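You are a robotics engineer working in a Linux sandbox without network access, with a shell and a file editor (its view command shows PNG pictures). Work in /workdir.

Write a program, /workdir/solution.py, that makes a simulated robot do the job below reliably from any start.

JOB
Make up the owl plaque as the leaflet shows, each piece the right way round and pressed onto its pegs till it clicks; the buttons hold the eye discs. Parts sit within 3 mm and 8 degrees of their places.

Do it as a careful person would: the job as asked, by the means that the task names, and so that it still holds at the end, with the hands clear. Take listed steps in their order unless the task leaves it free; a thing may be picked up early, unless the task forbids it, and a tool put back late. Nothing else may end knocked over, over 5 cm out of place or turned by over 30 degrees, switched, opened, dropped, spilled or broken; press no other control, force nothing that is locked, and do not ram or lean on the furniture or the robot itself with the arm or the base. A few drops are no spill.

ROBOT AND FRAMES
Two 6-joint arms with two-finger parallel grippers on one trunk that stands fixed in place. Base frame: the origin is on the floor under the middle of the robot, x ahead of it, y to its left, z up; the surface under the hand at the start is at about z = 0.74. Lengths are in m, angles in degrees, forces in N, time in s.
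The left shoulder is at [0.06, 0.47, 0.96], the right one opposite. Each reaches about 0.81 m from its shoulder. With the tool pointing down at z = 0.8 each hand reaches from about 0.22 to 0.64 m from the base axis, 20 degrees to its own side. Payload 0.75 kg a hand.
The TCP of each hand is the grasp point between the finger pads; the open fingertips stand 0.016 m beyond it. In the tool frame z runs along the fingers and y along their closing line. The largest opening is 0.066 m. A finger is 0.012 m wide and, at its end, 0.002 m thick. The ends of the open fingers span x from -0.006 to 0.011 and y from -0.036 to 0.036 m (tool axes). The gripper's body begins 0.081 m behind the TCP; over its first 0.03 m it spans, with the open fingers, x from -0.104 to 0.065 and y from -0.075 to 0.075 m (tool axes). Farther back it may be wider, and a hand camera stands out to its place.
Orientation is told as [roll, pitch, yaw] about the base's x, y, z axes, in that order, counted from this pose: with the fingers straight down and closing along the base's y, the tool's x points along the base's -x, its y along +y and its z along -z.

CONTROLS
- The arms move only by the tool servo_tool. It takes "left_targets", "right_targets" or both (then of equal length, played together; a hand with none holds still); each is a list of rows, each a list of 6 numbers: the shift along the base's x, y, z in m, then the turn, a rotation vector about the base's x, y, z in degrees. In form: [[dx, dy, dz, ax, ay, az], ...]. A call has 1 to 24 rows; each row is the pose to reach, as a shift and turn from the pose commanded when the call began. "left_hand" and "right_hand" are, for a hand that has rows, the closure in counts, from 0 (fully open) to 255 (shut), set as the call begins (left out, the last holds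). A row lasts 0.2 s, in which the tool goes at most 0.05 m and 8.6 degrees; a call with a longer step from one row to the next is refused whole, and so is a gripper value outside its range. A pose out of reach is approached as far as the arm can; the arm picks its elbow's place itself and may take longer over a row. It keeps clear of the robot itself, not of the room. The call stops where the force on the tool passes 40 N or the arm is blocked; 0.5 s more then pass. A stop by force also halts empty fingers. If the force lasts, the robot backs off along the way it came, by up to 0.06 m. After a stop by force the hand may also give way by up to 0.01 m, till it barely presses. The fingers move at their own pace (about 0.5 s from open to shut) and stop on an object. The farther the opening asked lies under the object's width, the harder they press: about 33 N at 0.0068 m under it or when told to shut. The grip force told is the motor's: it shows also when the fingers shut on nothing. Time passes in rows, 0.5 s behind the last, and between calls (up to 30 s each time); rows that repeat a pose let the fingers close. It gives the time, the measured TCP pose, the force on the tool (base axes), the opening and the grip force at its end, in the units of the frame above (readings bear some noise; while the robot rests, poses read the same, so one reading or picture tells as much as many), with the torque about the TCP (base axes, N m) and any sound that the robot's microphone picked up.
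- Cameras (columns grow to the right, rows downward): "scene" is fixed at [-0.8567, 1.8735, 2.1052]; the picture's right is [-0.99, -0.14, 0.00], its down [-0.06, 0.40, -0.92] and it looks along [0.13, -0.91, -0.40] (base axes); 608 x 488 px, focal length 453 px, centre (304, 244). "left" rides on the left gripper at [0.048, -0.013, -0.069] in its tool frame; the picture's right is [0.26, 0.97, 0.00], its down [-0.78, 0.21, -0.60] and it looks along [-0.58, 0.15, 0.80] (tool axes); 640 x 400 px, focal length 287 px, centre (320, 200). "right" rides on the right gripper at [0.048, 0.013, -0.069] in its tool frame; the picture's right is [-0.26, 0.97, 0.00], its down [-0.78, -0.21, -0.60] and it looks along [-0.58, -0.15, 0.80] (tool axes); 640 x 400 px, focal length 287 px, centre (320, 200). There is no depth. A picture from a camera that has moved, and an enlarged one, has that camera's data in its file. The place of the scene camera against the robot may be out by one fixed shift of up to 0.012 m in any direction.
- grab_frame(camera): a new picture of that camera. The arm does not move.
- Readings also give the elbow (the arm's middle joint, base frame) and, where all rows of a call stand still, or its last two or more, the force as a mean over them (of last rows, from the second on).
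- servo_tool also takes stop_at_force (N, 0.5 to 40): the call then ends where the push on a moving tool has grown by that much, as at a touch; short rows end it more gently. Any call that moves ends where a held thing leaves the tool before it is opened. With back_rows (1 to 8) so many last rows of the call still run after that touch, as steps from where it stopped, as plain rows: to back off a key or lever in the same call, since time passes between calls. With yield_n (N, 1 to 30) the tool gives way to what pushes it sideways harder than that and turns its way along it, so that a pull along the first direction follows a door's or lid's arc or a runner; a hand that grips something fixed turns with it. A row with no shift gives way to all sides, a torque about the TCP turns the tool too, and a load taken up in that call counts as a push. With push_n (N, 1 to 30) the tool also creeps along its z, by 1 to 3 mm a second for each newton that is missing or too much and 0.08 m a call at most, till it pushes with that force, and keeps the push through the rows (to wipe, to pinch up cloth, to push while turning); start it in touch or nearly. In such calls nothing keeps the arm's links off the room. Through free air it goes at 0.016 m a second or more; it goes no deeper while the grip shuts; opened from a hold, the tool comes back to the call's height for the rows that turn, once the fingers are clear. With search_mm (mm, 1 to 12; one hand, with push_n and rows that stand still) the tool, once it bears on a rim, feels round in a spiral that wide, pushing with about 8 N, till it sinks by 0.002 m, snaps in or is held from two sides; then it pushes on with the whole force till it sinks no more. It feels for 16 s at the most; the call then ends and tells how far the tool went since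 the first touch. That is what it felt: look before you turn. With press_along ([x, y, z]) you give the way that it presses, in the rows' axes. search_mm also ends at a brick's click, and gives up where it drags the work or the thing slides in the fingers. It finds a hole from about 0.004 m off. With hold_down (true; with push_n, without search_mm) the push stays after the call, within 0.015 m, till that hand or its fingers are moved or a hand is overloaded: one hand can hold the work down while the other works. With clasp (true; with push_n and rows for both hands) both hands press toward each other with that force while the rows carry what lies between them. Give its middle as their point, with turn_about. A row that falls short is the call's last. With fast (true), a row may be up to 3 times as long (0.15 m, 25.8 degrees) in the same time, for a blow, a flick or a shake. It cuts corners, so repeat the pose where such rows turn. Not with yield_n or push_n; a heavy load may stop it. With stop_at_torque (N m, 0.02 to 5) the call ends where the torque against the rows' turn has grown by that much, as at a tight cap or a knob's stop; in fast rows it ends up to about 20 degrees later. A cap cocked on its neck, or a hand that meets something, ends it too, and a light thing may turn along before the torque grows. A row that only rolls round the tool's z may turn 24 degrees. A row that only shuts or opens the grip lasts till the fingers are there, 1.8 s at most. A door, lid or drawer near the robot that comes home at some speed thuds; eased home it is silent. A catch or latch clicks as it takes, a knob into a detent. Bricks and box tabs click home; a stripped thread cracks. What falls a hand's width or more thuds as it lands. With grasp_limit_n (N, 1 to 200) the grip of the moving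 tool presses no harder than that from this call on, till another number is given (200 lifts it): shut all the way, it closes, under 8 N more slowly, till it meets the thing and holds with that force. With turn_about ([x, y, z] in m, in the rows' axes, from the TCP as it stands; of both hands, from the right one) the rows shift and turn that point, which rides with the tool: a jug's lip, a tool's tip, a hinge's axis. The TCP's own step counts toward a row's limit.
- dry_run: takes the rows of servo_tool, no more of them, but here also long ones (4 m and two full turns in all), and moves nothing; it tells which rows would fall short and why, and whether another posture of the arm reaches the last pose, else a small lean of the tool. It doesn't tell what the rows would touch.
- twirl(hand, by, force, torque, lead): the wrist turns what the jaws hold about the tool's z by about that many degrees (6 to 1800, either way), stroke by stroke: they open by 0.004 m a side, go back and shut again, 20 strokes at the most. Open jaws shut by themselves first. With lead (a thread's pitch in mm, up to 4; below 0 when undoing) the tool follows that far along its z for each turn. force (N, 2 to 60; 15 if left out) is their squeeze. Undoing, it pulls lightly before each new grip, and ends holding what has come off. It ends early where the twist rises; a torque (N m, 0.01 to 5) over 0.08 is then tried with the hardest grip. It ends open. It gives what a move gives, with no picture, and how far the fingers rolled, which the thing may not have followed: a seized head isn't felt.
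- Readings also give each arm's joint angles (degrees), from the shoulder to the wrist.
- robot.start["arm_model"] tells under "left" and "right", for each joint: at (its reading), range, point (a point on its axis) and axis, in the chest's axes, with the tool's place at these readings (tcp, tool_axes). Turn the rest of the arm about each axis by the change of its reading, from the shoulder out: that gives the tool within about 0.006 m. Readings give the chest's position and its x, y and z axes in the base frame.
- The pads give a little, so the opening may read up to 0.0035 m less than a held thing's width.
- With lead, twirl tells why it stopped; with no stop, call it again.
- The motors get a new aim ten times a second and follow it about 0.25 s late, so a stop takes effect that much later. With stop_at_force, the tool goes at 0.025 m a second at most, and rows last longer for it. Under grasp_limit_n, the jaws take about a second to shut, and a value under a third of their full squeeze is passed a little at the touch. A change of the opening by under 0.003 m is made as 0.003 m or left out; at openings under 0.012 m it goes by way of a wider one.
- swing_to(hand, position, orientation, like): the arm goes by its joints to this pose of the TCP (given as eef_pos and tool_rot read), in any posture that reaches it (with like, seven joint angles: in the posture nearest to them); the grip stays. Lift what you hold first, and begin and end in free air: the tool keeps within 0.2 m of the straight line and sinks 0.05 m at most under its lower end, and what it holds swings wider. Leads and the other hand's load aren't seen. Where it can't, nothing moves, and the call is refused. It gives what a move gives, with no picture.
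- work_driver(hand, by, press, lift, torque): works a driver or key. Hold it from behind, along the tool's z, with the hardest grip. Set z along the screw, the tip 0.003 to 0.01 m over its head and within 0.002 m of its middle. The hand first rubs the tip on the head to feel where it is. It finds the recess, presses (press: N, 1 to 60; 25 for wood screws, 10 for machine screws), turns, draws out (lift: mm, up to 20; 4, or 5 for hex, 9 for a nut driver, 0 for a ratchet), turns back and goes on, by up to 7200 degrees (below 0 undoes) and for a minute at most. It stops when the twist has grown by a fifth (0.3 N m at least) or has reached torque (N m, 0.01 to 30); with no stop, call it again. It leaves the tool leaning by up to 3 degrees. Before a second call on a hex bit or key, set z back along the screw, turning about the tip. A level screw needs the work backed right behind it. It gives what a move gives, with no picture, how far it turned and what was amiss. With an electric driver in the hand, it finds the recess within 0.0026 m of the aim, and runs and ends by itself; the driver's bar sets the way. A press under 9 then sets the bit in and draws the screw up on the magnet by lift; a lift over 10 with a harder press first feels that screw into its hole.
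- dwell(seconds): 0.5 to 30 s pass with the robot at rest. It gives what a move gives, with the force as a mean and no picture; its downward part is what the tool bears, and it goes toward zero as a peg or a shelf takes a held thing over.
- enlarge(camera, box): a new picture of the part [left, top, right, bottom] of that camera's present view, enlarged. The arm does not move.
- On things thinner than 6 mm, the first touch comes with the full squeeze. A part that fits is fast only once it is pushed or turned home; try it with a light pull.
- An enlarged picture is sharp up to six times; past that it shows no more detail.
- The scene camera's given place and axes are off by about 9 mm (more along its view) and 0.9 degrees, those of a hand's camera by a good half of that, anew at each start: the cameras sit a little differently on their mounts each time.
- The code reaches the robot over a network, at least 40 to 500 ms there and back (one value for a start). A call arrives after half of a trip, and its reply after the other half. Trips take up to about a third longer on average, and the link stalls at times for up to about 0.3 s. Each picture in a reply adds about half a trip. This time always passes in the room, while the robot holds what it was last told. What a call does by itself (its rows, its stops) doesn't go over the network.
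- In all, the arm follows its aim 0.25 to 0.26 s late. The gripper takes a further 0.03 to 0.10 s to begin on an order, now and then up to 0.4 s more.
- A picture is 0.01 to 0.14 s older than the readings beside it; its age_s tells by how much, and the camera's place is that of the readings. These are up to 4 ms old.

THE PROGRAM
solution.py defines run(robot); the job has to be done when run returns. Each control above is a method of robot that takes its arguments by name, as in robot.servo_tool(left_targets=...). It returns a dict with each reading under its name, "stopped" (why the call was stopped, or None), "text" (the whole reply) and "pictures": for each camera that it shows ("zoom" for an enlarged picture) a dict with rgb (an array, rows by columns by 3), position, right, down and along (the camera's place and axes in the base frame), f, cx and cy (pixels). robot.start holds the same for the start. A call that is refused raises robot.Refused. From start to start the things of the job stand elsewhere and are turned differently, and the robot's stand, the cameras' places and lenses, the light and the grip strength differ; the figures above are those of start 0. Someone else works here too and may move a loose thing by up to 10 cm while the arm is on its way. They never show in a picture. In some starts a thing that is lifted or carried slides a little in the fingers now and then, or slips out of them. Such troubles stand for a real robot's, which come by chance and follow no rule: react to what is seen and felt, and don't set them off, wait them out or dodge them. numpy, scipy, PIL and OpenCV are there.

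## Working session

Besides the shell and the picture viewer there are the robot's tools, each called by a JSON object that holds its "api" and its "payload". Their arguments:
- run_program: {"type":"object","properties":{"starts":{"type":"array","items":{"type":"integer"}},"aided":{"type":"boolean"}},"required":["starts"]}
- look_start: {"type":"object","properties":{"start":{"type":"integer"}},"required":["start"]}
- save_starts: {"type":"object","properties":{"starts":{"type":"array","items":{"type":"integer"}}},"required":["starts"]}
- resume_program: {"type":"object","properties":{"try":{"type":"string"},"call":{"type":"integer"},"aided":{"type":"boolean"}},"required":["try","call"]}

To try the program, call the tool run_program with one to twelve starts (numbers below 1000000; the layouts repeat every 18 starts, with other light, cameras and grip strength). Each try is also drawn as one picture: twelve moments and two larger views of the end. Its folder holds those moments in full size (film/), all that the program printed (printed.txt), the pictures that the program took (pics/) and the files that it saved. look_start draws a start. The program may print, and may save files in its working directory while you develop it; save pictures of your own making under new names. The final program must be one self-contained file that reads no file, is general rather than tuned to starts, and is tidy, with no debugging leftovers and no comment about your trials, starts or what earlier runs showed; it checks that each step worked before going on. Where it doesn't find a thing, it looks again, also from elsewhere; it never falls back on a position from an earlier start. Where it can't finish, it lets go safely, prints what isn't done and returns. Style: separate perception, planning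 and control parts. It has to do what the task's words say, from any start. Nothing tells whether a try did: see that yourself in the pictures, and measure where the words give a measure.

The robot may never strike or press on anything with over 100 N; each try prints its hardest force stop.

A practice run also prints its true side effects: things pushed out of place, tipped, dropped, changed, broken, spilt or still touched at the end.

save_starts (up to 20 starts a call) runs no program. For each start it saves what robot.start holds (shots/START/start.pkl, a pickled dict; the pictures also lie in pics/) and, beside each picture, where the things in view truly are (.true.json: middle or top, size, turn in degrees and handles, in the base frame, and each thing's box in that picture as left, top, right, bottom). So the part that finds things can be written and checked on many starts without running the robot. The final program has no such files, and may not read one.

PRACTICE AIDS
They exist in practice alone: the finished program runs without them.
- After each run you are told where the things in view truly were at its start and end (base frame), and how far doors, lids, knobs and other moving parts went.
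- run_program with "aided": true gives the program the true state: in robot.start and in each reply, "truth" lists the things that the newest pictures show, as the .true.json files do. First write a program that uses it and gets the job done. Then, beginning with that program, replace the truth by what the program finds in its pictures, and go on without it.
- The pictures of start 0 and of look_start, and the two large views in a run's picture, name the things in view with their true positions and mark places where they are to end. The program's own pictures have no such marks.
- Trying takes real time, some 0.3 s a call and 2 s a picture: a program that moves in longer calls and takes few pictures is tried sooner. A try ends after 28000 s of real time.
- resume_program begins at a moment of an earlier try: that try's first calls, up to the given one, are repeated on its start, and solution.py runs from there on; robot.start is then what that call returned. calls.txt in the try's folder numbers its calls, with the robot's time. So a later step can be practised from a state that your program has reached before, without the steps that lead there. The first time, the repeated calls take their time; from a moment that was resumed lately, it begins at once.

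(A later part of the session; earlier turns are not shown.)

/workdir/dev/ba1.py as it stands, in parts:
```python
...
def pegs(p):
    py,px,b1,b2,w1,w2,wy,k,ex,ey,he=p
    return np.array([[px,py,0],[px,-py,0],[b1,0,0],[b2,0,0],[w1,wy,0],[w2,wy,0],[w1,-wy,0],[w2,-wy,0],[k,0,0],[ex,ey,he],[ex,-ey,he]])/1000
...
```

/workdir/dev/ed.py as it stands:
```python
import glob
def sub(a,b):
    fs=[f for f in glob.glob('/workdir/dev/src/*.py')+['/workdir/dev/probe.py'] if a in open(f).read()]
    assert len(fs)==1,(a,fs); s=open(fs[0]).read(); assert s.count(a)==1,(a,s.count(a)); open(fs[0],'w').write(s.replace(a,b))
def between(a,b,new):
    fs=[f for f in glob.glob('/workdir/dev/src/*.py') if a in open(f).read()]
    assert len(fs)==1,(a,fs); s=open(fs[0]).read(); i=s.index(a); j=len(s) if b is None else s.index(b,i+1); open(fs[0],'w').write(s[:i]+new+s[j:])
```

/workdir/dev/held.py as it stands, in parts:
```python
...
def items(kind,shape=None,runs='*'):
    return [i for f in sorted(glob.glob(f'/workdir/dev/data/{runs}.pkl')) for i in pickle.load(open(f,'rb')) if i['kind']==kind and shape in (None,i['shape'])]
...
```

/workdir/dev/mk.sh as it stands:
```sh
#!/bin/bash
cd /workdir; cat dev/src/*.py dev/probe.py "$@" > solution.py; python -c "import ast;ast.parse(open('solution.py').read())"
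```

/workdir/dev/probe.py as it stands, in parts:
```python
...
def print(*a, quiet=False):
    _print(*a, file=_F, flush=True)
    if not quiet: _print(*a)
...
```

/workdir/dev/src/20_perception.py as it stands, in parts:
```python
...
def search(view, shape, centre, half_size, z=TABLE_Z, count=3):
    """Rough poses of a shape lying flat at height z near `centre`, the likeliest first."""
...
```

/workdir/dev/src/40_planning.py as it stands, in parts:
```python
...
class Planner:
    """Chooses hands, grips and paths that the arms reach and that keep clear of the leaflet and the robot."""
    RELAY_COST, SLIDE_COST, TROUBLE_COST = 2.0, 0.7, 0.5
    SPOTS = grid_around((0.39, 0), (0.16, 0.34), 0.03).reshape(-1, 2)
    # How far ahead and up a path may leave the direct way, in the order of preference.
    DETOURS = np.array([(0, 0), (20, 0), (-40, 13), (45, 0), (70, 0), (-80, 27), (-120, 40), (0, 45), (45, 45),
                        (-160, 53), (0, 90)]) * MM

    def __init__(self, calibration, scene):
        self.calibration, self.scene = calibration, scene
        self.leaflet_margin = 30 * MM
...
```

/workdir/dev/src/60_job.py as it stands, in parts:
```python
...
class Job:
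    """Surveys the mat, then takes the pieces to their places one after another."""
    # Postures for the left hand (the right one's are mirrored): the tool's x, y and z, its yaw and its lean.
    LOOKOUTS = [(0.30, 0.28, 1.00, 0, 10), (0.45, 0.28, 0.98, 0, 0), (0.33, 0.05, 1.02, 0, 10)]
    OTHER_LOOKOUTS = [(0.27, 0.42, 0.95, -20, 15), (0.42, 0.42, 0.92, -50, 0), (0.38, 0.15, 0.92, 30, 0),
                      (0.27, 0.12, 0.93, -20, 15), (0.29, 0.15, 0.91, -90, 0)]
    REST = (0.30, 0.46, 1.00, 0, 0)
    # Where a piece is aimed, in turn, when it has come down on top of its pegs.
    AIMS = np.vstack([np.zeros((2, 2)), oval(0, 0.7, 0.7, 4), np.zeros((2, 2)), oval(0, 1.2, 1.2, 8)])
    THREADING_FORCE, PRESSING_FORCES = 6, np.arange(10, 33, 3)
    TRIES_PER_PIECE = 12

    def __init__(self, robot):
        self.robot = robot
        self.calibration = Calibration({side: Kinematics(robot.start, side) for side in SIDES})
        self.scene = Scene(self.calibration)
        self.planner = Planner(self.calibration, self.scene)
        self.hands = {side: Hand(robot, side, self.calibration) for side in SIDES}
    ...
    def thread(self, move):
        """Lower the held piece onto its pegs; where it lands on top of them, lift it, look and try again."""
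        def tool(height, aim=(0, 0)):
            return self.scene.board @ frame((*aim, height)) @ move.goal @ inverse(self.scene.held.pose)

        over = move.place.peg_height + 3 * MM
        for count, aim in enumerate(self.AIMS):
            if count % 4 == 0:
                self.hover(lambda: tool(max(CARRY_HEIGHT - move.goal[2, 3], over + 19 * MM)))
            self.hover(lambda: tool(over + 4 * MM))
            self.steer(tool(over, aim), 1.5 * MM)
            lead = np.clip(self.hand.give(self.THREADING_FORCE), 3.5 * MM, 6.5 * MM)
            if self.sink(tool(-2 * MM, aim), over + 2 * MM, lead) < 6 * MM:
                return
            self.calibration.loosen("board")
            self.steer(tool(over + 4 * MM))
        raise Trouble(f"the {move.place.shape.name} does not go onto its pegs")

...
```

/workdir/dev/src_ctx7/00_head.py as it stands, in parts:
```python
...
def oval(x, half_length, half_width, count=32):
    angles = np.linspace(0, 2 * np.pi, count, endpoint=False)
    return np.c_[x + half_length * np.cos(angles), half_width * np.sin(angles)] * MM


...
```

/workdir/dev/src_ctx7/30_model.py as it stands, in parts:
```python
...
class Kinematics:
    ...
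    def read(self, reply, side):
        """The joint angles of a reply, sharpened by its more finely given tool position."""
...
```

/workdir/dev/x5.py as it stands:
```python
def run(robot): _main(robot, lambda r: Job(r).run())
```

```bash
cd /workdir; cat > dev/pecks.py <<'E'
import glob,re,sys,collections
C=collections.defaultdict(list)
for r in sys.argv[1:]:
  for f in sorted(glob.glob(f'/workdir/runs/0{r}_*/log.txt')):
    k=0; name=None
    for l in open(f):
        m=re.search(r'=== MOVE (.*?) (left|right) tilt (\S+)',l)
        if m: name=m.group(1); k=0; turn='TURN' in l or 'RELAY' in l
        m=re.search(r'sink to (\S+)',l)
        if m and name and not turn and float(m.group(1))>=6: k+=1
        if 'THREADED' in l: C[name].append(k); name=None
        if 'does not go onto' in l and 'start3/' not in f: C[name].append(99); name=None
for n,v in C.items(): print(n,sorted(collections.Counter(v).items()))
print(sorted(collections.Counter(sum(C.values(),[])).items()))
E
python dev/pecks.py 30 33; awk '/^\[392\]/{f=1} /^\[596\]/{f=0} f' runs/030_start4/log.txt | grep -E "sink|held|board" | cut -c1-130 | head -60
```

```text
perch [(0, 2), (1, 5), (2, 1), (4, 1)]
belly [(0, 8), (1, 1)]
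beak [(0, 6), (1, 1), (2, 1), (14, 2)]
wing [(0, 12), (1, 2), (2, 1), (4, 1), (7, 1), (99, 1)]
eye disc [(0, 13), (1, 2), (2, 1)]
eye button [(0, 12), (1, 2), (3, 1), (4, 1)]
[(0, 53), (1, 13), (2, 4), (3, 1), (4, 3), (7, 1), (14, 2), (99, 1)]
[411] held True [ 1.13  0.11  0.21 -0.13  0.35 -0.05] 
[411] board True (0.4069 0.0368 0.7400 yaw -12.1 tilt 0.0) seen 0.09 agr 0.98 tipz 52.2
[413] held True [ 1.11  0.07  0.24 -0.29  0.61 -0.02] 
[413] board True (0.4069 0.0369 0.7400 yaw -12.1 tilt 0.0) seen 0.05 agr 1.00 tipz 28.5
[420] sink to 8.6 off [-1.99 -2.19 -8.56 -0.71  0.47 -0.08] F [-1.7 -3.1  8.7]
[423] held True [ 1.07  0.09  0.31 -0.2   0.85 -0.04] 
[423] board True (0.4078 0.0389 0.7400 yaw -12.4 tilt 0.0) seen 0.05 agr 1.00 tipz 25.3
[432] sink to 8.4 off [-1.78 -2.75 -8.36 -0.49  0.47  0.25] F [ -7.9 -11.8  12.8]
[435] held True [ 1.    0.11  0.45 -0.13  1.38 -0.05] 
[435] board True (0.4101 0.0413 0.7400 yaw -13.0 tilt 0.0) seen 0.05 agr 0.99 tipz 28.9
[445] sink to 8.4 off [-2.09 -3.6  -8.38 -0.98  0.73 -0.05] F [ 2.7  4.8 10.1]
[448] held True [ 0.96  0.16  0.54  0.21  1.71 -0.08] 
[448] board True (0.4110 0.0432 0.7400 yaw -13.4 tilt 0.0) seen 0.05 agr 1.00 tipz 24.8
[454] sink to 8.7 off [-1.14 -2.29 -8.67 -0.58  0.57 -0.2 ] F [-1.7 -1.3  3.8]
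[457] held True [ 0.94  0.17  0.58  0.21  1.73 -0.08] 
[457] board True (0.4115 0.0439 0.7400 yaw -13.1 tilt 0.0) seen 0.09 agr 0.99 tipz 52.7
[459] held True [ 0.92  0.15  0.61  0.21  1.93 -0.05] 
[459] board True (0.4116 0.0438 0.7400 yaw -13.1 tilt 0.0) seen 0.07 agr 0.97 tipz 30.5
[466] sink to 8.8 off [-0.64 -2.1  -8.76 -0.49  0.51 -0.05] F [ 2.2  5.3 14.1]
[469] held True [ 0.89  0.17  0.65  0.2   2.17 -0.11] 
[469] board True (0.4121 0.0452 0.7400 yaw -13.3 tilt 0.0) seen 0.04 agr 1.00 tipz 25.2
[476] sink to 8.6 off [-0.32 -1.53 -8.65 -0.3   0.19 -0.19] F [-4.7 -5.4  8.4]
[479] held True [ 0.87  0.16  0.68  0.21  2.26 -0.09] 
[479] board True (0.4124 0.0458 0.7400 yaw -12.9 tilt 0.0) seen 0.05 agr 1.00 tipz 26.7
[486] sink to 8.6 off [-0.6  -1.39 -8.57 -0.29  0.15  0.06] F [-6.  -8.1 10.7]
[489] held True [ 0.87  0.17  0.69  0.25  2.24 -0.11] 
[489] board True (0.4131 0.0464 0.7400 yaw -13.2 tilt 0.0) seen 0.05 agr 0.96 tipz 24.5
[497] sink to 8.8 off [-0.85 -2.89 -8.77 -0.5   0.38  0.14] F [-5.  -6.2 10.4]
[500] held True [ 0.86  0.19  0.69  0.19  2.32 -0.11] 
[500] board True (0.4140 0.0476 0.7400 yaw -12.9 tilt 0.0) seen 0.09 agr 0.99 tipz 50.1
[502] held True [ 0.85  0.16  0.74  0.2   2.47 -0.08] 
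[502] board True (0.4141 0.0475 0.7400 yaw -12.9 tilt 0.0) seen 0.07 agr 0.97 tipz 31.3
[509] sink to 8.7 off [-1.51 -2.13 -8.66 -0.69  0.37 -0.  ] F [ 0.9  1.2 10.2]
[512] held True [ 0.8   0.17  0.85  0.27  2.75 -0.11] 
[512] board True (0.4135 0.0475 0.7400 yaw -13.2 tilt 0.0) seen 0.06 agr 1.00 tipz 27.0
[519] sink to 8.8 off [-1.77 -3.88 -8.78 -1.01  0.8  -0.34] F [2.7 4.9 7.9]
[522] held True [ 0.78  0.18  0.91  0.35  2.86 -0.11] 
[522] board True (0.4135 0.0454 0.7400 yaw -13.6 tilt 0.0) seen 0.07 agr 0.99 tipz 29.0
[529] sink to 8.6 off [-1.93 -2.5  -8.63 -0.49  0.5   0.06] F [ 0.7  0.6 11.4]
[532] held True [ 0.79  0.18  0.87  0.31  2.8  -0.15] 
[532] board True (0.4146 0.0484 0.7400 yaw -13.8 tilt 0.0) seen 0.05 agr 1.00 tipz 28.4
[540] sink to 8.7 off [-1.25 -1.68 -8.74 -0.31  0.4   0.13] F [-2.6 -4.7  8.7]
[543] held True [ 0.77  0.19  0.91  0.24  3.   -0.15] 
[543] board True (0.4152 0.0500 0.7400 yaw -13.2 tilt 0.0) seen 0.09 agr 0.98 tipz 49.6
[545] held True [ 0.8   0.17  0.88  0.29  2.85 -0.12] 
[545] board True (0.4153 0.0499 0.7400 yaw -13.3 tilt 0.0) seen 0.07 agr 0.97 tipz 30.5
[552] sink to 8.7 off [-1.83 -2.48 -8.65 -0.82  0.75 -0.06] F [ 3.2  6.4 13.5]
[555] held True [ 0.78  0.19  0.94  0.33  2.98 -0.17] 
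[555] board True (0.4169 0.0519 0.7400 yaw -13.3 tilt 0.0) seen 0.05 agr 1.00 tipz 23.4
[564] sink to 8.7 off [-0.03 -1.75 -8.68 -0.47  0.15 -0.05] F [ -6.2 -11.3   9.7]
[567] held True [ 0.82  0.2   0.88  0.32  2.75 -0.19] 
[567] board True (0.4180 0.0532 0.7400 yaw -13.1 tilt 0.0) seen 0.05 agr 0.99 tipz 23.5
[574] sink to 8.6 off [-1.03 -2.86 -8.61 -0.63  0.35  0.1 ] F [ -8.3 -13.    5.8]
[577] held True [ 0.82  0.19  0.88  0.29  2.82 -0.15] 
[577] board True (0.4188 0.0540 0.7400 yaw -12.8 tilt 0.0) seen 0.05 agr 1.00 tipz 25.8
[585] sink to 8.7 off [-0.99 -1.77 -8.66 -0.63  0.51 -0.03] F [-0.4 -0.7  6.2]
[590] held True [ 0.81  0.18  0.63  0.07  2.34 -0.18] 
[590] board True (0.4190 0.0544 0.7400 yaw -11.9 tilt 0.0) seen 0.13 agr 0.98 tipz 53.5
[594] sink to 1.0 off [ 0.38 -0.36 -1.02 -0.17  0.   -0.15] F [-5.2 -6.   2.8]
```

```bash
cd /workdir; cat > /tmp/t4.py <<'E'
import glob,re,sys,collections,numpy as np
R=[]
for r in ('29','30','33'):
  for f in sorted(glob.glob(f'/workdir/runs/0{r}_*/log.txt'))+sorted(glob.glob(f'/workdir/runs/0{r}_*/printed.txt'))*(r=='29'):
    if '030_start3/' in f: continue
    name=None
    for l in open(f):
        m=re.search(r'=== MOVE (.*?) (left|right) tilt (\S+) rock (\S+)',l)
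        if m: name=None if 'TURN' in l or 'RELAY' in l else m.group(1); k=0; tilt=float(m.group(3)); rock=float(m.group(4))
        m=re.search(r'board (True|False).*?(seen (\S+)|tipz)',l)
        if m: seen=float(m.group(3) or 0)
        m=re.search(r'sink to (\S+)',l)
        if m and name: R.append((name,k,seen,float(m.group(1))<6,tilt,rock)); k+=1
        if 'THREADED' in l or 'Trying' in l: name=None
for n in sorted({r[0] for r in R}):
    A=np.array([r[1:] for r in R if r[0]==n and r[1]<3],float); s=n+': '
    for lo,hi in ((0,.08),(.08,.14),(.14,.22),(.22,.35),(.35,1)):
        B=A[(A[:,1]>=lo)&(A[:,1]<hi)]; s+=f' [{lo}) {int(B[:,2].sum())}/{len(B)}'
    print(s)
A=np.array([r[1:] for r in R],float)
print('by index',[(k,int(A[A[:,0]==k,2].sum()),int((A[:,0]==k).sum())) for k in range(16)])
A=A[A[:,0]<3]
print('by tilt',[(k,int(A[A[:,3]==k,2].sum()),int((A[:,3]==k).sum())) for k in sorted(set(A[:,3]))]); print('rock',A[A[:,4]>0,2].sum(),(A[:,4]>0).sum())
E
python /tmp/t4.py
```

```text
beak:  [0) 0/0 [0.08) 0/0 [0.14) 0/3 [0.22) 14/43 [0.35) 1/1
belly:  [0) 0/0 [0.08) 0/0 [0.14) 7/8 [0.22) 2/3 [0.35) 9/14
eye button:  [0) 1/1 [0.08) 5/10 [0.14) 9/11 [0.22) 16/37 [0.35) 1/2
eye disc:  [0) 1/2 [0.08) 5/5 [0.14) 12/16 [0.22) 17/23 [0.35) 2/2
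perch:  [0) 4/5 [0.08) 2/3 [0.14) 11/20 [0.22) 1/1 [0.35) 0/0
wing:  [0) 15/31 [0.08) 1/5 [0.14) 11/14 [0.22) 6/11 [0.35) 0/0
by index [(0, 117, 178), (1, 25, 59), (2, 11, 34), (3, 6, 23), (4, 9, 17), (5, 0, 8), (6, 1, 8), (7, 1, 7), (8, 1, 6), (9, 0, 5), (10, 0, 5), (11, 0, 5), (12, 0, 5), (13, 0, 5), (14, 3, 5), (15, 0, 2)]
by tilt [(np.float64(-16.0), 1, 6), (np.float64(-8.0), 15, 29), (np.float64(0.0), 85, 130), (np.float64(8.0), 20, 40), (np.float64(16.0), 16, 38), (np.float64(24.0), 15, 27), (np.float64(32.0), 1, 1)]
rock 4.0 9
```

```bash
cd /workdir; cat > /tmp/e.py <<'E'
exec(open('/workdir/dev/ed.py').read())
sub('''    # Where a piece is aimed, in turn, when it has come down on top of its pegs.
    AIMS = np.vstack([np.zeros((2, 2)), oval(0, 0.7, 0.7, 4), np.zeros((2, 2)), oval(0, 1.2, 1.2, 8)])
''','''    # Where a piece is aimed, in turn, while it comes down on top of its pegs; after that it is gripped anew.
    AIMS = np.vstack([np.zeros((3, 2)), oval(0, 0.9, 0.9, 4)[[0, 2, 1, 3]]])
''')
sub("if count % 4 == 0:","if count % 2 == 0:")
sub("RELAY_COST, SLIDE_COST, TROUBLE_COST = 2.0, 0.7, 0.5","RELAY_COST, SLIDE_COST, TROUBLE_COST = 2.0, 0.7, 0.7")
E
python /tmp/e.py; dev/mk.sh dev/x5.py
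```

```text
(no output)
```

{"api": "run_program", "payload": {"starts": [3,7,54,55,56,57,58,59]}}

```text
start 3: the program ran to its end; ended at 538 s after 434 calls; force stops 0; side effects: none; picture: runs/034_start3/film.png
truly, at the start (base frame, m): owl back board middle [0.38, 0.012, 0.753], turned -90.0 degrees; eye disc middle [0.347, 0.258, 0.745], turned -118.0 degrees; eye disc middle [0.292, -0.271, 0.745], turned 53.0 degrees; owl perch middle [0.375, -0.178, 0.745], turned 29.0 degrees; owl belly middle [0.377, 0.163, 0.745], turned -141.0 degrees; owl beak middle [0.505, 0.134, 0.745], turned -177.0 degrees; owl wing middle [0.456, 0.287, 0.745], turned 118.0 degrees; owl wing middle [0.504, -0.301, 0.745], turned 28.0 degrees; eye button middle [0.538, -0.136, 0.745], turned -1.0 degrees; eye button middle [0.531, -0.032, 0.745], turned -179.0 degrees
truly, at the end (base frame, m): owl back board middle [0.385, 0.017, 0.753], turned -90.0 degrees; eye disc middle [0.439, 0.047, 0.754], turned 80.0 degrees; owl perch middle [0.286, 0.017, 0.755], turned 90.0 degrees; owl belly middle [0.346, 0.017, 0.755], turned -90.0 degrees; owl beak middle [0.403, 0.017, 0.755], turned -89.0 degrees; owl wing middle [0.355, 0.068, 0.755], turned -89.0 degrees; owl wing middle [0.354, -0.034, 0.755], turned -90.0 degrees; eye button middle [0.439, -0.015, 0.765], turned 50.0 degrees; bead box middle [0.238, 0.535, 0.749], turned -82.0 degrees; ribbon reel middle [0.388, 0.585, 0.749], turned -110.0 degrees; pink mailer right inner wall middle [0.266, 0.626, 0.741], turned to 0.0 degrees (shut 90.0, open 0.0); pink mailer right wall top middle [0.266, 0.66, 0.741], turned to 0.0 degrees (shut 90.0, open 0.0); pink mailer right outer wall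 middle [0.266, 0.695, 0.741], turned to -0.0 degrees (shut 90.0, open 0.0); pink mailer right front ear middle [0.176, 0.704, 0.741], turned to -0.0 degrees (shut 90.0, open 0.0); brass reel pin middle [0.433, -0.779, 0.777], turned 90.0 degrees; large cotton reel middle [0.353, -0.795, 0.761], turned 90.0 degrees
truly, parts that move: pink mailer right inner wall turns from 90 (shut) to 0 (open) degrees: 0 at the start, 0 to 0 on the way, 0 at the end; pink mailer right wall top turns from 90 (shut) to 0 (open) degrees: 0 at the start, 0 to 0 on the way, 0 at the end; pink mailer right outer wall turns from 90 (shut) to 0 (open) degrees: -0 at the start, -0 to -0 on the way, -0 at the end; pink mailer right front ear turns from 90 (shut) to 0 (open) degrees: -0 at the start, -0 to -0 on the way, -0 at the end
The owl plaque is made up.

start 7: the program ran to its end; ended at 633 s after 535 calls; force stops 0; side effects: none; picture: runs/034_start7/film.png
truly, at the start (base frame, m): owl back board middle [0.375, -0.07, 0.753], turned -86.0 degrees; eye disc middle [0.582, 0.22, 0.745], turned 133.0 degrees; eye disc middle [0.422, -0.252, 0.745], turned 5.0 degrees; owl perch middle [0.272, -0.339, 0.745], turned 124.0 degrees; owl belly middle [0.376, 0.085, 0.745], turned -24.0 degrees; owl beak middle [0.498, 0.081, 0.745], turned 158.0 degrees; owl wing middle [0.405, 0.177, 0.745], turned 96.0 degrees; owl wing middle [0.433, -0.318, 0.745], turned 104.0 degrees; eye button middle [0.36, -0.295, 0.745], turned -95.0 degrees; eye button middle [0.479, -0.242, 0.745], turned -85.0 degrees; owl leaflet middle [0.653, -0.098, 0.873], turned -93.0 degrees
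truly, at the end (base frame, m): owl back board middle [0.385, -0.06, 0.753], turned -86.0 degrees; eye disc middle [0.437, -0.026, 0.754], turned 147.0 degrees; eye disc middle [0.441, -0.088, 0.754], turned -9.0 degrees; owl perch middle [0.286, -0.067, 0.755], turned -86.0 degrees; owl belly middle [0.346, -0.063, 0.755], turned -86.0 degrees; owl beak middle [0.403, -0.059, 0.755], turned -86.0 degrees; owl wing middle [0.351, -0.011, 0.755], turned -86.0 degrees; owl wing middle [0.358, -0.113, 0.755], turned -87.0 degrees; eye button middle [0.437, -0.025, 0.765], turned -69.0 degrees; bead box middle [0.238, 0.435, 0.749], turned -82.0 degrees; pink mailer right inner wall middle [0.265, 0.526, 0.741], turned to 0.0 degrees (shut 90.0, open 0.0); ribbon reel middle [0.388, 0.485, 0.749], turned -110.0 degrees; pink mailer right wall top middle [0.265, 0.56, 0.741], turned to 0.0 degrees (shut 90.0, open 0.0); pink mailer right outer wall middle [0.265, 0.595, 0.741], turned to -0.0 degrees (shut 90.0, open 0.0); pink mailer right back ear middle [0.354, 0.604, 0.741], turned to 0.0 degrees (shut 90.0, open 0.0); pink mailer right front ear middle [0.176, 0.604, 0.741], turned to -0.0 degrees (shut 90.0, open 0.0)
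truly, parts that move: pink mailer right inner wall turns from 90 (shut) to 0 (open) degrees: 0 at the start, 0 to 0 on the way, 0 at the end; pink mailer right wall top turns from 90 (shut) to 0 (open) degrees: 0 at the start, 0 to 0 on the way, 0 at the end; pink mailer right outer wall turns from 90 (shut) to 0 (open) degrees: -0 at the start, -0 to -0 on the way, -0 at the end; pink mailer right back ear turns from 90 (shut) to 0 (open) degrees: 0 at the start, 0 to 0 on the way, 0 at the end; pink mailer right lid wing turns from 90 (shut) to 0 (open) degrees: 0 at the start, 0 to 0 on the way, 0 at the end; pink mailer right front ear turns from 90 (shut) to 0 (open) degrees: -0 at the start, -0 to -0 on the way, -0 at the end
Trying again: the wing does not go onto its pegs.
The owl plaque is made up.

start 54: the program ran to its end; ended at 483 s after 246 calls; force stops 1, the hardest at 40 N; side effects: none; picture: runs/034_start54/film.png
truly, at the start (base frame, m): owl back board middle [0.296, 0.022, 0.753], turned -99.0 degrees; eye disc middle [0.455, 0.223, 0.745], turned -84.0 degrees; eye disc middle [0.427, -0.113, 0.745], turned 11.0 degrees; owl belly middle [0.337, 0.201, 0.745], turned -84.0 degrees; owl wing middle [0.443, 0.307, 0.745], turned -127.0 degrees; owl wing middle [0.34, -0.178, 0.745], turned 75.0 degrees; eye button middle [0.428, -0.336, 0.745], turned -80.0 degrees; eye button middle [0.326, -0.109, 0.745], turned 138.0 degrees; owl leaflet middle [0.622, 0.053, 0.873], turned -89.0 degrees
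truly, at the end (base frame, m): owl back board middle [0.305, 0.094, 0.753], turned -86.0 degrees; eye disc middle [0.455, 0.223, 0.745], turned -84.0 degrees; eye disc middle [0.427, -0.113, 0.745], turned 11.0 degrees; owl perch middle [0.206, 0.088, 0.755], turned -86.0 degrees; owl belly middle [0.266, 0.092, 0.755], turned -87.0 degrees; owl beak middle [0.194, 0.171, 0.745], turned -53.0 degrees; owl wing middle [0.443, 0.307, 0.745], turned -127.0 degrees; owl wing middle [0.34, -0.178, 0.745], turned 75.0 degrees; ribbon reel middle [0.338, 0.585, 0.749], turned -110.0 degrees; pink mailer right inner wall middle [0.216, 0.626, 0.741], turned to 0.0 degrees (shut 90.0, open 0.0); pink mailer right wall top middle [0.216, 0.66, 0.741], turned to 0.0 degrees (shut 90.0, open 0.0); pink mailer right back ear middle [0.305, 0.704, 0.741], turned to 0.0 degrees (shut 90.0, open 0.0); pink mailer right outer wall middle [0.216, 0.695, 0.741], turned to -0.0 degrees (shut 90.0, open 0.0); pink mailer right front ear middle [0.126, 0.704, 0.741], turned to -0.0 degrees (shut 90.0, open 0.0); brass reel pin middle [0.383, -0.779, 0.777], turned 90.0 degrees; large cotton reel middle [0.303, -0.795, 0.761], turned 90.0 degrees
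truly, parts that move: pink mailer right inner wall turns from 90 (shut) to 0 (open) degrees: 0 at the start, 0 to 0 on the way, 0 at the end; pink mailer right wall top turns from 90 (shut) to 0 (open) degrees: 0 at the start, 0 to 0 on the way, 0 at the end; pink mailer right back ear turns from 90 (shut) to 0 (open) degrees: 0 at the start, 0 to 0 on the way, 0 at the end; pink mailer right outer wall turns from 90 (shut) to 0 (open) degrees: -0 at the start, -0 to -0 on the way, -0 at the end; pink mailer right lid wing turns from 90 (shut) to 0 (open) degrees: 0 at the start, 0 to 0 on the way, 0 at the end; pink mailer right front ear turns from 90 (shut) to 0 (open) degrees: -0 at the start, -0 to -0 on the way, -0 at the end
Trying again: the left arm was stopped: out of reach.
Trying again: the left arm was stopped: out of reach.
Trying again: the left arm was stopped: out of reach.
Trying again: the left arm was stopped: out of reach.
Trying again: the left arm was stopped: out of reach.
Trying again: the left arm was stopped: out of reach.
Trying again: the left arm was stopped: out of reach.
Trying again: the left arm was stopped: out of reach.
Trying again: the left arm was stopped: stopped in row 1 (left hand): the force on the tool passed its limit at 40 N (the readings are from after the stop); the commanded pose is now the measured one.
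Trying again: neither arm can take the beak to its place.
Trying again: neither arm can take the beak to its place.
Trying again: neither arm can take the beak to its place.
Giving up: too many tries have failed.
Not done: beak, wing, wing, eye disc, eye disc, eye button, eye button.

start 55: the program ran to its end; ended at 664 s after 434 calls; force stops 0; side effects: none; picture: runs/034_start55/film.png
truly, at the start (base frame, m): owl back board middle [0.323, 0.163, 0.753], turned 71.0 degrees; eye disc middle [0.311, 0.374, 0.745], turned 169.0 degrees; eye disc middle [0.33, -0.052, 0.745], turned 157.0 degrees; owl perch middle [0.252, -0.238, 0.745], turned 155.0 degrees; owl belly middle [0.234, -0.092, 0.745], turned -146.0 degrees; owl beak middle [0.487, 0.159, 0.745], turned 35.0 degrees; owl wing middle [0.469, 0.361, 0.745], turned 103.0 degrees; owl wing middle [0.382, -0.216, 0.745], turned -136.0 degrees; eye button middle [0.541, -0.208, 0.745], turned -35.0 degrees; eye button middle [0.406, 0.021, 0.745], turned -129.0 degrees; owl leaflet middle [0.632, 0.052, 0.873], turned -90.0 degrees
truly, at the end (base frame, m): owl back board middle [0.323, 0.25, 0.753], turned 70.0 degrees; eye disc middle [0.261, 0.24, 0.754], turned 148.0 degrees; eye disc middle [0.282, 0.298, 0.754], turned 15.0 degrees; owl perch middle [0.416, 0.217, 0.755], turned -110.0 degrees; owl belly middle [0.359, 0.237, 0.755], turned 70.0 degrees; owl wing middle [0.369, 0.288, 0.755], turned 69.0 degrees; owl wing middle [0.334, 0.192, 0.755], turned 70.0 degrees; eye button middle [0.261, 0.24, 0.765], turned -20.0 degrees; eye button middle [0.282, 0.298, 0.765], turned 78.0 degrees; bead box middle [0.188, 0.585, 0.749], turned -82.0 degrees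; ribbon reel middle [0.338, 0.635, 0.749], turned -110.0 degrees; pink mailer right inner wall middle [0.216, 0.676, 0.741], turned to 0.0 degrees (shut 90.0, open 0.0); brass reel pin middle [0.383, -0.729, 0.777], turned 90.0 degrees; pink mailer right wall top middle [0.216, 0.71, 0.741], turned to 0.0 degrees (shut 90.0, open 0.0); large cotton reel middle [0.303, -0.745, 0.761], turned 90.0 degrees; large cotton reel middle [0.218, -0.75, 0.761], turned 90.0 degrees
truly, parts that move: pink mailer right inner wall turns from 90 (shut) to 0 (open) degrees: 0 at the start, 0 to 0 on the way, 0 at the end; pink mailer right wall top turns from 90 (shut) to 0 (open) degrees: 0 at the start, 0 to 0 on the way, 0 at the end; pink mailer right back ear turns from 90 (shut) to 0 (open) degrees: 0 at the start, 0 to 0 on the way, 0 at the end; pink mailer right outer wall turns from 90 (shut) to 0 (open) degrees: -0 at the start, -0 to -0 on the way, -0 at the end; pink mailer right lid wing turns from 90 (shut) to 0 (open) degrees: 0 at the start, 0 to 0 on the way, 0 at the end; pink mailer right front ear turns from 90 (shut) to 0 (open) degrees: -0 at the start, -0 to -0 on the way, -0 at the end
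The owl plaque is made up.

start 56: the program ran to its end; ended at 718 s after 632 calls; force stops 0; side effects: none; picture: runs/034_start56/film.png
truly, at the start (base frame, m): owl back board middle [0.339, -0.013, 0.753], turned 80.0 degrees; eye disc middle [0.464, 0.265, 0.745], turned -163.0 degrees; eye disc middle [0.517, -0.161, 0.745], turned 105.0 degrees; owl perch middle [0.373, -0.247, 0.745], turned -121.0 degrees; owl belly middle [0.449, 0.152, 0.745], turned -166.0 degrees; owl beak middle [0.33, 0.166, 0.745], turned 173.0 degrees; owl wing middle [0.551, 0.213, 0.745], turned 177.0 degrees; owl wing middle [0.357, -0.349, 0.745], turned -82.0 degrees; eye button middle [0.543, -0.047, 0.745], turned -133.0 degrees; eye button middle [0.644, -0.285, 0.745], turned -162.0 degrees; owl leaflet middle [0.682, -0.03, 0.873], turned -90.0 degrees; bead box middle [0.238, 0.485, 0.749], turned -82.0 degrees
truly, at the end (base frame, m): owl back board middle [0.35, -0.011, 0.753], turned 80.0 degrees; eye disc middle [0.301, 0.029, 0.754], turned 147.0 degrees; eye disc middle [0.291, -0.033, 0.754], turned 144.0 degrees; owl perch middle [0.447, -0.027, 0.755], turned 80.0 degrees; owl belly middle [0.388, -0.017, 0.755], turned 80.0 degrees; owl beak middle [0.332, -0.008, 0.755], turned 82.0 degrees; owl wing middle [0.388, 0.034, 0.755], turned 80.0 degrees; owl wing middle [0.371, -0.066, 0.755], turned 80.0 degrees; eye button middle [0.291, -0.032, 0.765], turned 22.0 degrees; eye button middle [0.301, 0.029, 0.765], turned -117.0 degrees; bead box middle [0.238, 0.485, 0.749], turned -82.0 degrees; ribbon reel middle [0.388, 0.535, 0.749], turned -110.0 degrees; pink mailer right inner wall middle [0.266, 0.576, 0.741],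 turned to 0.0 degrees (shut 90.0, open 0.0); pink mailer right wall top middle [0.266, 0.61, 0.741], turned to 0.0 degrees (shut 90.0, open 0.0); pink mailer right outer wall middle [0.266, 0.645, 0.741], turned to -0.0 degrees (shut 90.0, open 0.0); pink mailer right back ear middle [0.355, 0.654, 0.741], turned to 0.0 degrees (shut 90.0, open 0.0)
truly, parts that move: pink mailer right inner wall turns from 90 (shut) to 0 (open) degrees: 0 at the start, 0 to 0 on the way, 0 at the end; pink mailer right wall top turns from 90 (shut) to 0 (open) degrees: 0 at the start, 0 to 0 on the way, 0 at the end; pink mailer right outer wall turns from 90 (shut) to 0 (open) degrees: -0 at the start, -0 to -0 on the way, -0 at the end; pink mailer right back ear turns from 90 (shut) to 0 (open) degrees: 0 at the start, 0 to 0 on the way, 0 at the end; pink mailer right front ear turns from 90 (shut) to 0 (open) degrees: -0 at the start, -0 to -0 on the way, -0 at the end; pink mailer right lid wing turns from 90 (shut) to 0 (open) degrees: 0 at the start, 0 to 0 on the way, 0 at the end
Trying again: the beak is not at its place.
Trying again: the wing does not go onto its pegs.
The owl plaque is made up.

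start 57: the program ran to its end; ended at 639 s after 502 calls; force stops 0; side effects: none; picture: runs/034_start57/film.png
truly, at the start (base frame, m): owl back board middle [0.38, 0.012, 0.753], turned -90.0 degrees; eye disc middle [0.347, 0.258, 0.745], turned -118.0 degrees; eye disc middle [0.292, -0.271, 0.745], turned 53.0 degrees; owl perch middle [0.375, -0.178, 0.745], turned 29.0 degrees; owl belly middle [0.377, 0.163, 0.745], turned -141.0 degrees; owl beak middle [0.505, 0.134, 0.745], turned -177.0 degrees; owl wing middle [0.456, 0.287, 0.745], turned 118.0 degrees; owl wing middle [0.504, -0.301, 0.745], turned 28.0 degrees; eye button middle [0.538, -0.136, 0.745], turned -1.0 degrees; eye button middle [0.531, -0.032, 0.745], turned -179.0 degrees; owl leaflet middle [0.682, 0.02, 0.873], turned -90.0 degrees
truly, at the end (base frame, m): owl back board middle [0.38, 0.009, 0.753], turned -90.0 degrees; eye disc middle [0.434, 0.039, 0.754], turned 78.0 degrees; owl perch middle [0.281, 0.009, 0.755], turned 90.0 degrees; owl belly middle [0.341, 0.009, 0.755], turned -90.0 degrees; owl beak middle [0.398, 0.008, 0.755], turned -91.0 degrees; owl wing middle [0.35, 0.06, 0.755], turned -90.0 degrees; owl wing middle [0.349, -0.042, 0.755], turned -90.0 degrees; ribbon reel middle [0.388, 0.585, 0.749], turned -110.0 degrees; pink mailer right inner wall middle [0.266, 0.626, 0.741], turned to 0.0 degrees (shut 90.0, open 0.0); pink mailer right outer wall middle [0.266, 0.695, 0.741], turned to -0.0 degrees (shut 90.0, open 0.0); pink mailer right back ear middle [0.355, 0.704, 0.741], turned to 0.0 degrees (shut 90.0, open 0.0); pink mailer right front ear middle [0.176, 0.704, 0.741], turned to -0.0 degrees (shut 90.0, open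 0.0); pink mailer right lid wing middle [0.446, 0.715, 0.741], turned to 0.0 degrees (shut 90.0, open 0.0); brass reel pin middle [0.433, -0.779, 0.777], turned 90.0 degrees; large cotton reel middle [0.353, -0.795, 0.761], turned 90.0 degrees; large cotton reel middle [0.268, -0.8, 0.761], turned 90.0 degrees
truly, parts that move: pink mailer right inner wall turns from 90 (shut) to 0 (open) degrees: 0 at the start, 0 to 0 on the way, 0 at the end; pink mailer right outer wall turns from 90 (shut) to 0 (open) degrees: -0 at the start, -0 to -0 on the way, -0 at the end; pink mailer right back ear turns from 90 (shut) to 0 (open) degrees: 0 at the start, 0 to 0 on the way, 0 at the end; pink mailer right front ear turns from 90 (shut) to 0 (open) degrees: -0 at the start, -0 to -0 on the way, -0 at the end; pink mailer right lid wing turns from 90 (shut) to 0 (open) degrees: 0 at the start, 0 to 0 on the way, 0 at the end; pink mailer back wall turns from 90 (shut) to 0 (open) degrees: -0 at the start, -0 to -0 on the way, -0 at the end
Trying again: the beak is not at its place.
Trying again: the beak does not sit in the fingers as it should.
The owl plaque is made up.

start 58: the program ran to its end; ended at 558 s after 434 calls; force stops 0; side effects: none; picture: runs/034_start58/film.png
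truly, at the start (base frame, m): owl back board middle [0.399, 0.046, 0.753], turned -101.0 degrees; eye disc middle [0.567, -0.091, 0.745], turned -1.0 degrees; eye disc middle [0.483, -0.145, 0.745], turned -6.0 degrees; owl perch middle [0.649, -0.251, 0.745], turned 24.0 degrees; owl belly middle [0.351, 0.193, 0.745], turned 77.0 degrees; owl beak middle [0.544, 0.228, 0.745], turned -170.0 degrees; owl wing middle [0.455, 0.222, 0.745], turned 5.0 degrees; owl wing middle [0.422, -0.183, 0.745], turned -7.0 degrees; eye button middle [0.301, -0.277, 0.745], turned -48.0 degrees; eye button middle [0.527, -0.223, 0.745], turned -40.0 degrees
truly, at the end (base frame, m): owl back board middle [0.407, 0.045, 0.753], turned -102.0 degrees; eye disc middle [0.454, 0.003, 0.754], turned 39.0 degrees; eye disc middle [0.467, 0.064, 0.754], turned 40.0 degrees; owl perch middle [0.311, 0.065, 0.755], turned 78.0 degrees; owl belly middle [0.37, 0.053, 0.755], turned -102.0 degrees; owl beak middle [0.425, 0.041, 0.755], turned -103.0 degrees; owl wing middle [0.388, 0.101, 0.755], turned -102.0 degrees; owl wing middle [0.367, 0.001, 0.755], turned -102.0 degrees; eye button middle [0.454, 0.003, 0.765], turned 114.0 degrees; eye button middle [0.467, 0.064, 0.765], turned -12.0 degrees; bead box middle [0.288, 0.535, 0.749], turned -82.0 degrees; pink mailer right inner wall middle [0.315, 0.626, 0.741], turned to 0.0 degrees (shut 90.0, open 0.0); ribbon reel middle [0.438, 0.585, 0.749], turned -110.0 degrees; pink mailer right wall top middle [0.315, 0.66, 0.741], turned to 0.0 degrees (shut 90.0, open 0.0); pink mailer right outer wall middle [0.315, 0.695, 0.741], turned to -0.0 degrees (shut 90.0, open 0.0); pink mailer right front ear middle [0.226, 0.704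, 0.741], turned to -0.0 degrees (shut 90.0, open 0.0)
truly, parts that move: pink mailer right inner wall turns from 90 (shut) to 0 (open) degrees: 0 at the start, 0 to 0 on the way, 0 at the end; pink mailer right wall top turns from 90 (shut) to 0 (open) degrees: 0 at the start, 0 to 0 on the way, 0 at the end; pink mailer right outer wall turns from 90 (shut) to 0 (open) degrees: -0 at the start, -0 to -0 on the way, -0 at the end; pink mailer right front ear turns from 90 (shut) to 0 (open) degrees: -0 at the start, -0 to -0 on the way, -0 at the end; pink mailer right back ear turns from 90 (shut) to 0 (open) degrees: 0 at the start, 0 to 0 on the way, 0 at the end; pink mailer right lid wing turns from 90 (shut) to 0 (open) degrees: 0 at the start, 0 to 0 on the way, 0 at the end
The owl plaque is made up.

start 59: the program ran to its end; ended at 620 s after 465 calls; force stops 0; side effects: none; picture: runs/034_start59/film.png
truly, at the start (base frame, m): owl back board middle [0.318, 0.04, 0.753], turned -79.0 degrees; eye disc middle [0.411, 0.242, 0.745], turned -142.0 degrees; eye disc middle [0.237, -0.146, 0.745], turned 124.0 degrees; owl perch middle [0.331, -0.201, 0.745], turned -66.0 degrees; owl belly middle [0.307, 0.261, 0.745], turned -59.0 degrees; owl beak middle [0.487, 0.271, 0.745], turned 92.0 degrees; owl wing middle [0.388, 0.354, 0.745], turned 84.0 degrees; owl wing middle [0.495, -0.22, 0.745], turned 8.0 degrees; eye button middle [0.245, -0.242, 0.745], turned 41.0 degrees; eye button middle [0.48, -0.06, 0.745], turned 134.0 degrees; owl leaflet middle [0.619, 0.086, 0.873], turned -92.0 degrees; ribbon reel middle [0.338, 0.585, 0.749], turned -110.0 degrees
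truly, at the end (base frame, m): owl back board middle [0.329, 0.038, 0.753], turned -84.0 degrees; eye disc middle [0.38, 0.075, 0.754], turned -171.0 degrees; eye disc middle [0.386, 0.014, 0.754], turned 27.0 degrees; owl belly middle [0.29, 0.034, 0.755], turned -84.0 degrees; owl beak middle [0.347, 0.04, 0.755], turned -84.0 degrees; owl wing middle [0.293, 0.086, 0.755], turned -84.0 degrees; owl wing middle [0.304, -0.016, 0.755], turned -84.0 degrees; eye button middle [0.38, 0.075, 0.765], turned -177.0 degrees; ribbon reel middle [0.338, 0.585, 0.749], turned -110.0 degrees; pink mailer right inner wall middle [0.215, 0.626, 0.741], turned to 0.0 degrees (shut 90.0, open 0.0); pink mailer right wall top middle [0.215, 0.66, 0.741], turned to 0.0 degrees (shut 90.0, open 0.0); pink mailer right back ear middle [0.304, 0.704, 0.741], turned to 0.0 degrees (shut 90.0, open 0.0); pink mailer right outer wall middle [0.215, 0.695, 0.741], turned to -0.0 degrees (shut 90.0, open 0.0); pink mailer right lid wing middle [0.395, 0.715, 0.741], turned to 0.0 degrees (shut 90.0, open 0.0); pink mailer right front ear middle [0.126, 0.704, 0.741], turned to -0.0 degrees (shut 90.0, open 0.0); brass reel pin middle [0.383, -0.779, 0.777], turned 90.0 degrees
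truly, parts that move: pink mailer right inner wall turns from 90 (shut) to 0 (open) degrees: 0 at the start, 0 to 0 on the way, 0 at the end; pink mailer right wall top turns from 90 (shut) to 0 (open) degrees: 0 at the start, 0 to 0 on the way, 0 at the end; pink mailer right back ear turns from 90 (shut) to 0 (open) degrees: 0 at the start, 0 to 0 on the way, 0 at the end; pink mailer right outer wall turns from 90 (shut) to 0 (open) degrees: -0 at the start, -0 to -0 on the way, -0 at the end; pink mailer right lid wing turns from 90 (shut) to 0 (open) degrees: 0 at the start, 0 to 0 on the way, 0 at the end; pink mailer right front ear turns from 90 (shut) to 0 (open) degrees: -0 at the start, -0 to -0 on the way, -0 at the end; pink mailer back wall turns from 90 (shut) to 0 (open) degrees: -0 at the start, -0 to -0 on the way, -0 at the end
The owl plaque is made up.
```

```bash
cd /workdir; grep -E "stock" runs/034_start54/log.txt | head -1 | cut -c1-700; awk '/MOVE beak/{f=1} f' runs/034_start54/log.txt | cut -c1-330 | head -60
```

```text
[37] stock [('belly', '(0.3439 0.2040 0.7400 yaw 6.3 tilt 0.0)'), ('eye disc', '(0.4613 0.2255 0.7400 yaw -0.0 tilt 0.0)'), ('eye button', '(0.4368 -0.3394 0.7400 yaw 0.0 tilt 0.0)'), ('eye button', '(0.3334 -0.1121 0.7400 yaw 0.0 tilt 0.0)'), ('wing', '(0.3483 -0.1764 0.7400 yaw 165.5 tilt 0.0)'), ('wing', '(0.4500 0.3092 0.7400 yaw -36.4 tilt 0.0)'), ('eye disc', '(0.4328 -0.1156 0.7400 yaw 0.0 tilt 0.0)'), ('perch', '(0.2528 -0.1966 0.7400 yaw 97.7 tilt 0.0)')] leaflet (0.5360 0.0520 0.7400 yaw 1.0 tilt 0.0)
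[190] === MOVE beak left tilt 24 rock 14.9 cost 7.58  clock None
  [192] servo_tool stopped=None ["left hand out of reach, approached as far as the arm can: row 4 (row 4: the arm would meet the robot's body; short by 0.006 m and 9.0 degrees)"]
Trying again: the left arm was stopped: out of reach.
[193] grip 0.0728 -> 0.0658 0.0
[195] === MOVE beak left tilt 32 rock 14.9 cost 8.16  clock 365.2
  [196] servo_tool stopped=None ["left hand out of reach, approached as far as the arm can: row 1 (row 1: the arm would meet the robot's body; short by 0.004 m and 1.0 degrees)"]
Trying again: the left arm was stopped: out of reach.
[197] grip 0.0728 -> 0.0658 0.1
[199] === MOVE beak left tilt 24 rock 14.9 cost 8.28  clock 373.2
  [200] servo_tool stopped=None ["left hand out of reach, approached as far as the arm can: row 1 (row 1: the arm would meet the robot's body; short by 0.003 m and 1.0 degrees)"]
Trying again: the left arm was stopped: out of reach.
[201] grip 0.0728 -> 0.0658 0.1
[203] === MOVE beak left tilt -24 rock 14.9 cost 8.42  clock 381.1
  [204] servo_tool stopped=None ["left hand out of reach, approached as far as the arm can: row 17 (row 17: the arm would meet the robot's body; short by 0.002 m and 8.0 degrees)"]
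Trying again: the left arm was stopped: out of reach.
[205] grip 0.073 -> 0.066 0.7
[207] === MOVE beak left tilt 32 rock 14.9 cost 8.86  clock 392.2
  [208] servo_tool stopped=None ["left hand out of reach, approached as far as the arm can: row 12 (row 12: the arm would meet the robot's body; short by 0.002 m and 4.0 degrees)"]
Trying again: the left arm was stopped: out of reach.
[209] grip 0.0728 -> 0.0658 0.0
[211] === MOVE beak left tilt 16 rock 14.9 cost 8.87  clock 402.4
  [212] servo_tool stopped=None ["left hand out of reach, approached as far as the arm can: row 3 (row 3: the arm would meet the robot's body; short by 0.006 m and 7.0 degrees)"]
Trying again: the left arm was stopped: out of reach.
[213] grip 0.0726 -> 0.0656 0.0
[215] === MOVE beak left tilt 24 rock 14.9 cost 8.98  clock 410.9
  [216] servo_tool stopped=None ["left hand out of reach, approached as far as the arm can: row 3 (row 3: the arm would meet the robot's body; short by 0.009 m and 5.0 degrees)"]
Trying again: the left arm was stopped: out of reach.
[217] grip 0.0728 -> 0.0658 0.4
[219] === MOVE beak left tilt -24 rock 14.9 cost 9.12  clock 420.3
  [221] servo_tool stopped=None ["left hand out of reach, approached as far as the arm can: row 6 (row 6: the arm would meet the robot's body; short by 0.007 m and 1.0 degrees)"]
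Trying again: the left arm was stopped: out of reach.
[222] grip 0.0728 -> 0.0658 0.0
[224] === MOVE beak left tilt -24 rock 14.9 cost 9.41  clock 433.9
[226] grip 0.0332 -> 0.0328 0.0
[227] piece beak (0.1978 0.1717 0.7400 yaw 36.9 tilt 0.0)  [[0.23, 0.09]] seen 1.00 agr 0.98 tipz 55.4
[230] piece beak (0.1980 0.1718 0.7400 yaw 36.9 tilt 0.0)  [[0.37, 0.2]] seen 1.00 agr 0.99 tipz 21.2
  [232] servo_tool stopped=stopped in row 1 (left hand): the force on the tool passed its limit at 40 N (the readings are from after the stop); the commanded pose is now the measured one ['stops so far: 1, the hardest at 40 N', 'stopped in row 1 (left hand): the force on the tool passed its limit at 40 N (the readings are from a
Trying again: the left arm was stopped: stopped in row 1 (left hand): the force on the tool passed its limit at 40 N (the readings are from after the stop); the commanded pose is now the measured one.
  [233] servo_tool stopped=None ['stops so far: 1, the hardest at 40 N']
[233] grip 0.0398 -> 0.0394 0.1
  [234] servo_tool stopped=None ['stops so far: 1, the hardest at 40 N']
  [235] swing_to stopped=None ['stops so far: 1, the hardest at 40 N']
Trying again: neither arm can take the beak to its place.
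  [236] servo_tool stopped=None ['stops so far: 1, the hardest at 40 N']
[236] grip 0.0466 -> 0.0466 0.0
  [237] servo_tool stopped=None ['stops so far: 1, the hardest at 40 N']
  [238] swing_to stopped=None ['stops so far: 1, the hardest at 40 N']
Trying again: neither arm can take the beak to its place.
  [239] servo_tool stopped=None ['stops so far: 1, the hardest at 40 N']
[239] grip 0.0536 -> 0.0537 0.1
  [240] servo_tool stopped=None ['stops so far: 1, the hardest at 40 N']
  [241] swing_to stopped=None ['stops so far: 1, the hardest at 40 N']
Trying again: neither arm can take the beak to its place.
Giving up: too many tries have failed.
  [242] servo_tool stopped=None ['stops so far: 1, the hardest at 40 N']
[242] grip 0.0607 -> 0.0607 0.1
  [243] servo_tool stopped=None ['stops so far: 1, the hardest at 40 N']
  [244] swing_to stopped=None ['stops so far: 1, the hardest at 40 N']
  [245] servo_tool stopped=None ['stops so far: 1, the hardest at 40 N']
  [246] servo_tool stopped=None ['stops so far: 1, the hardest at 40 N']
```

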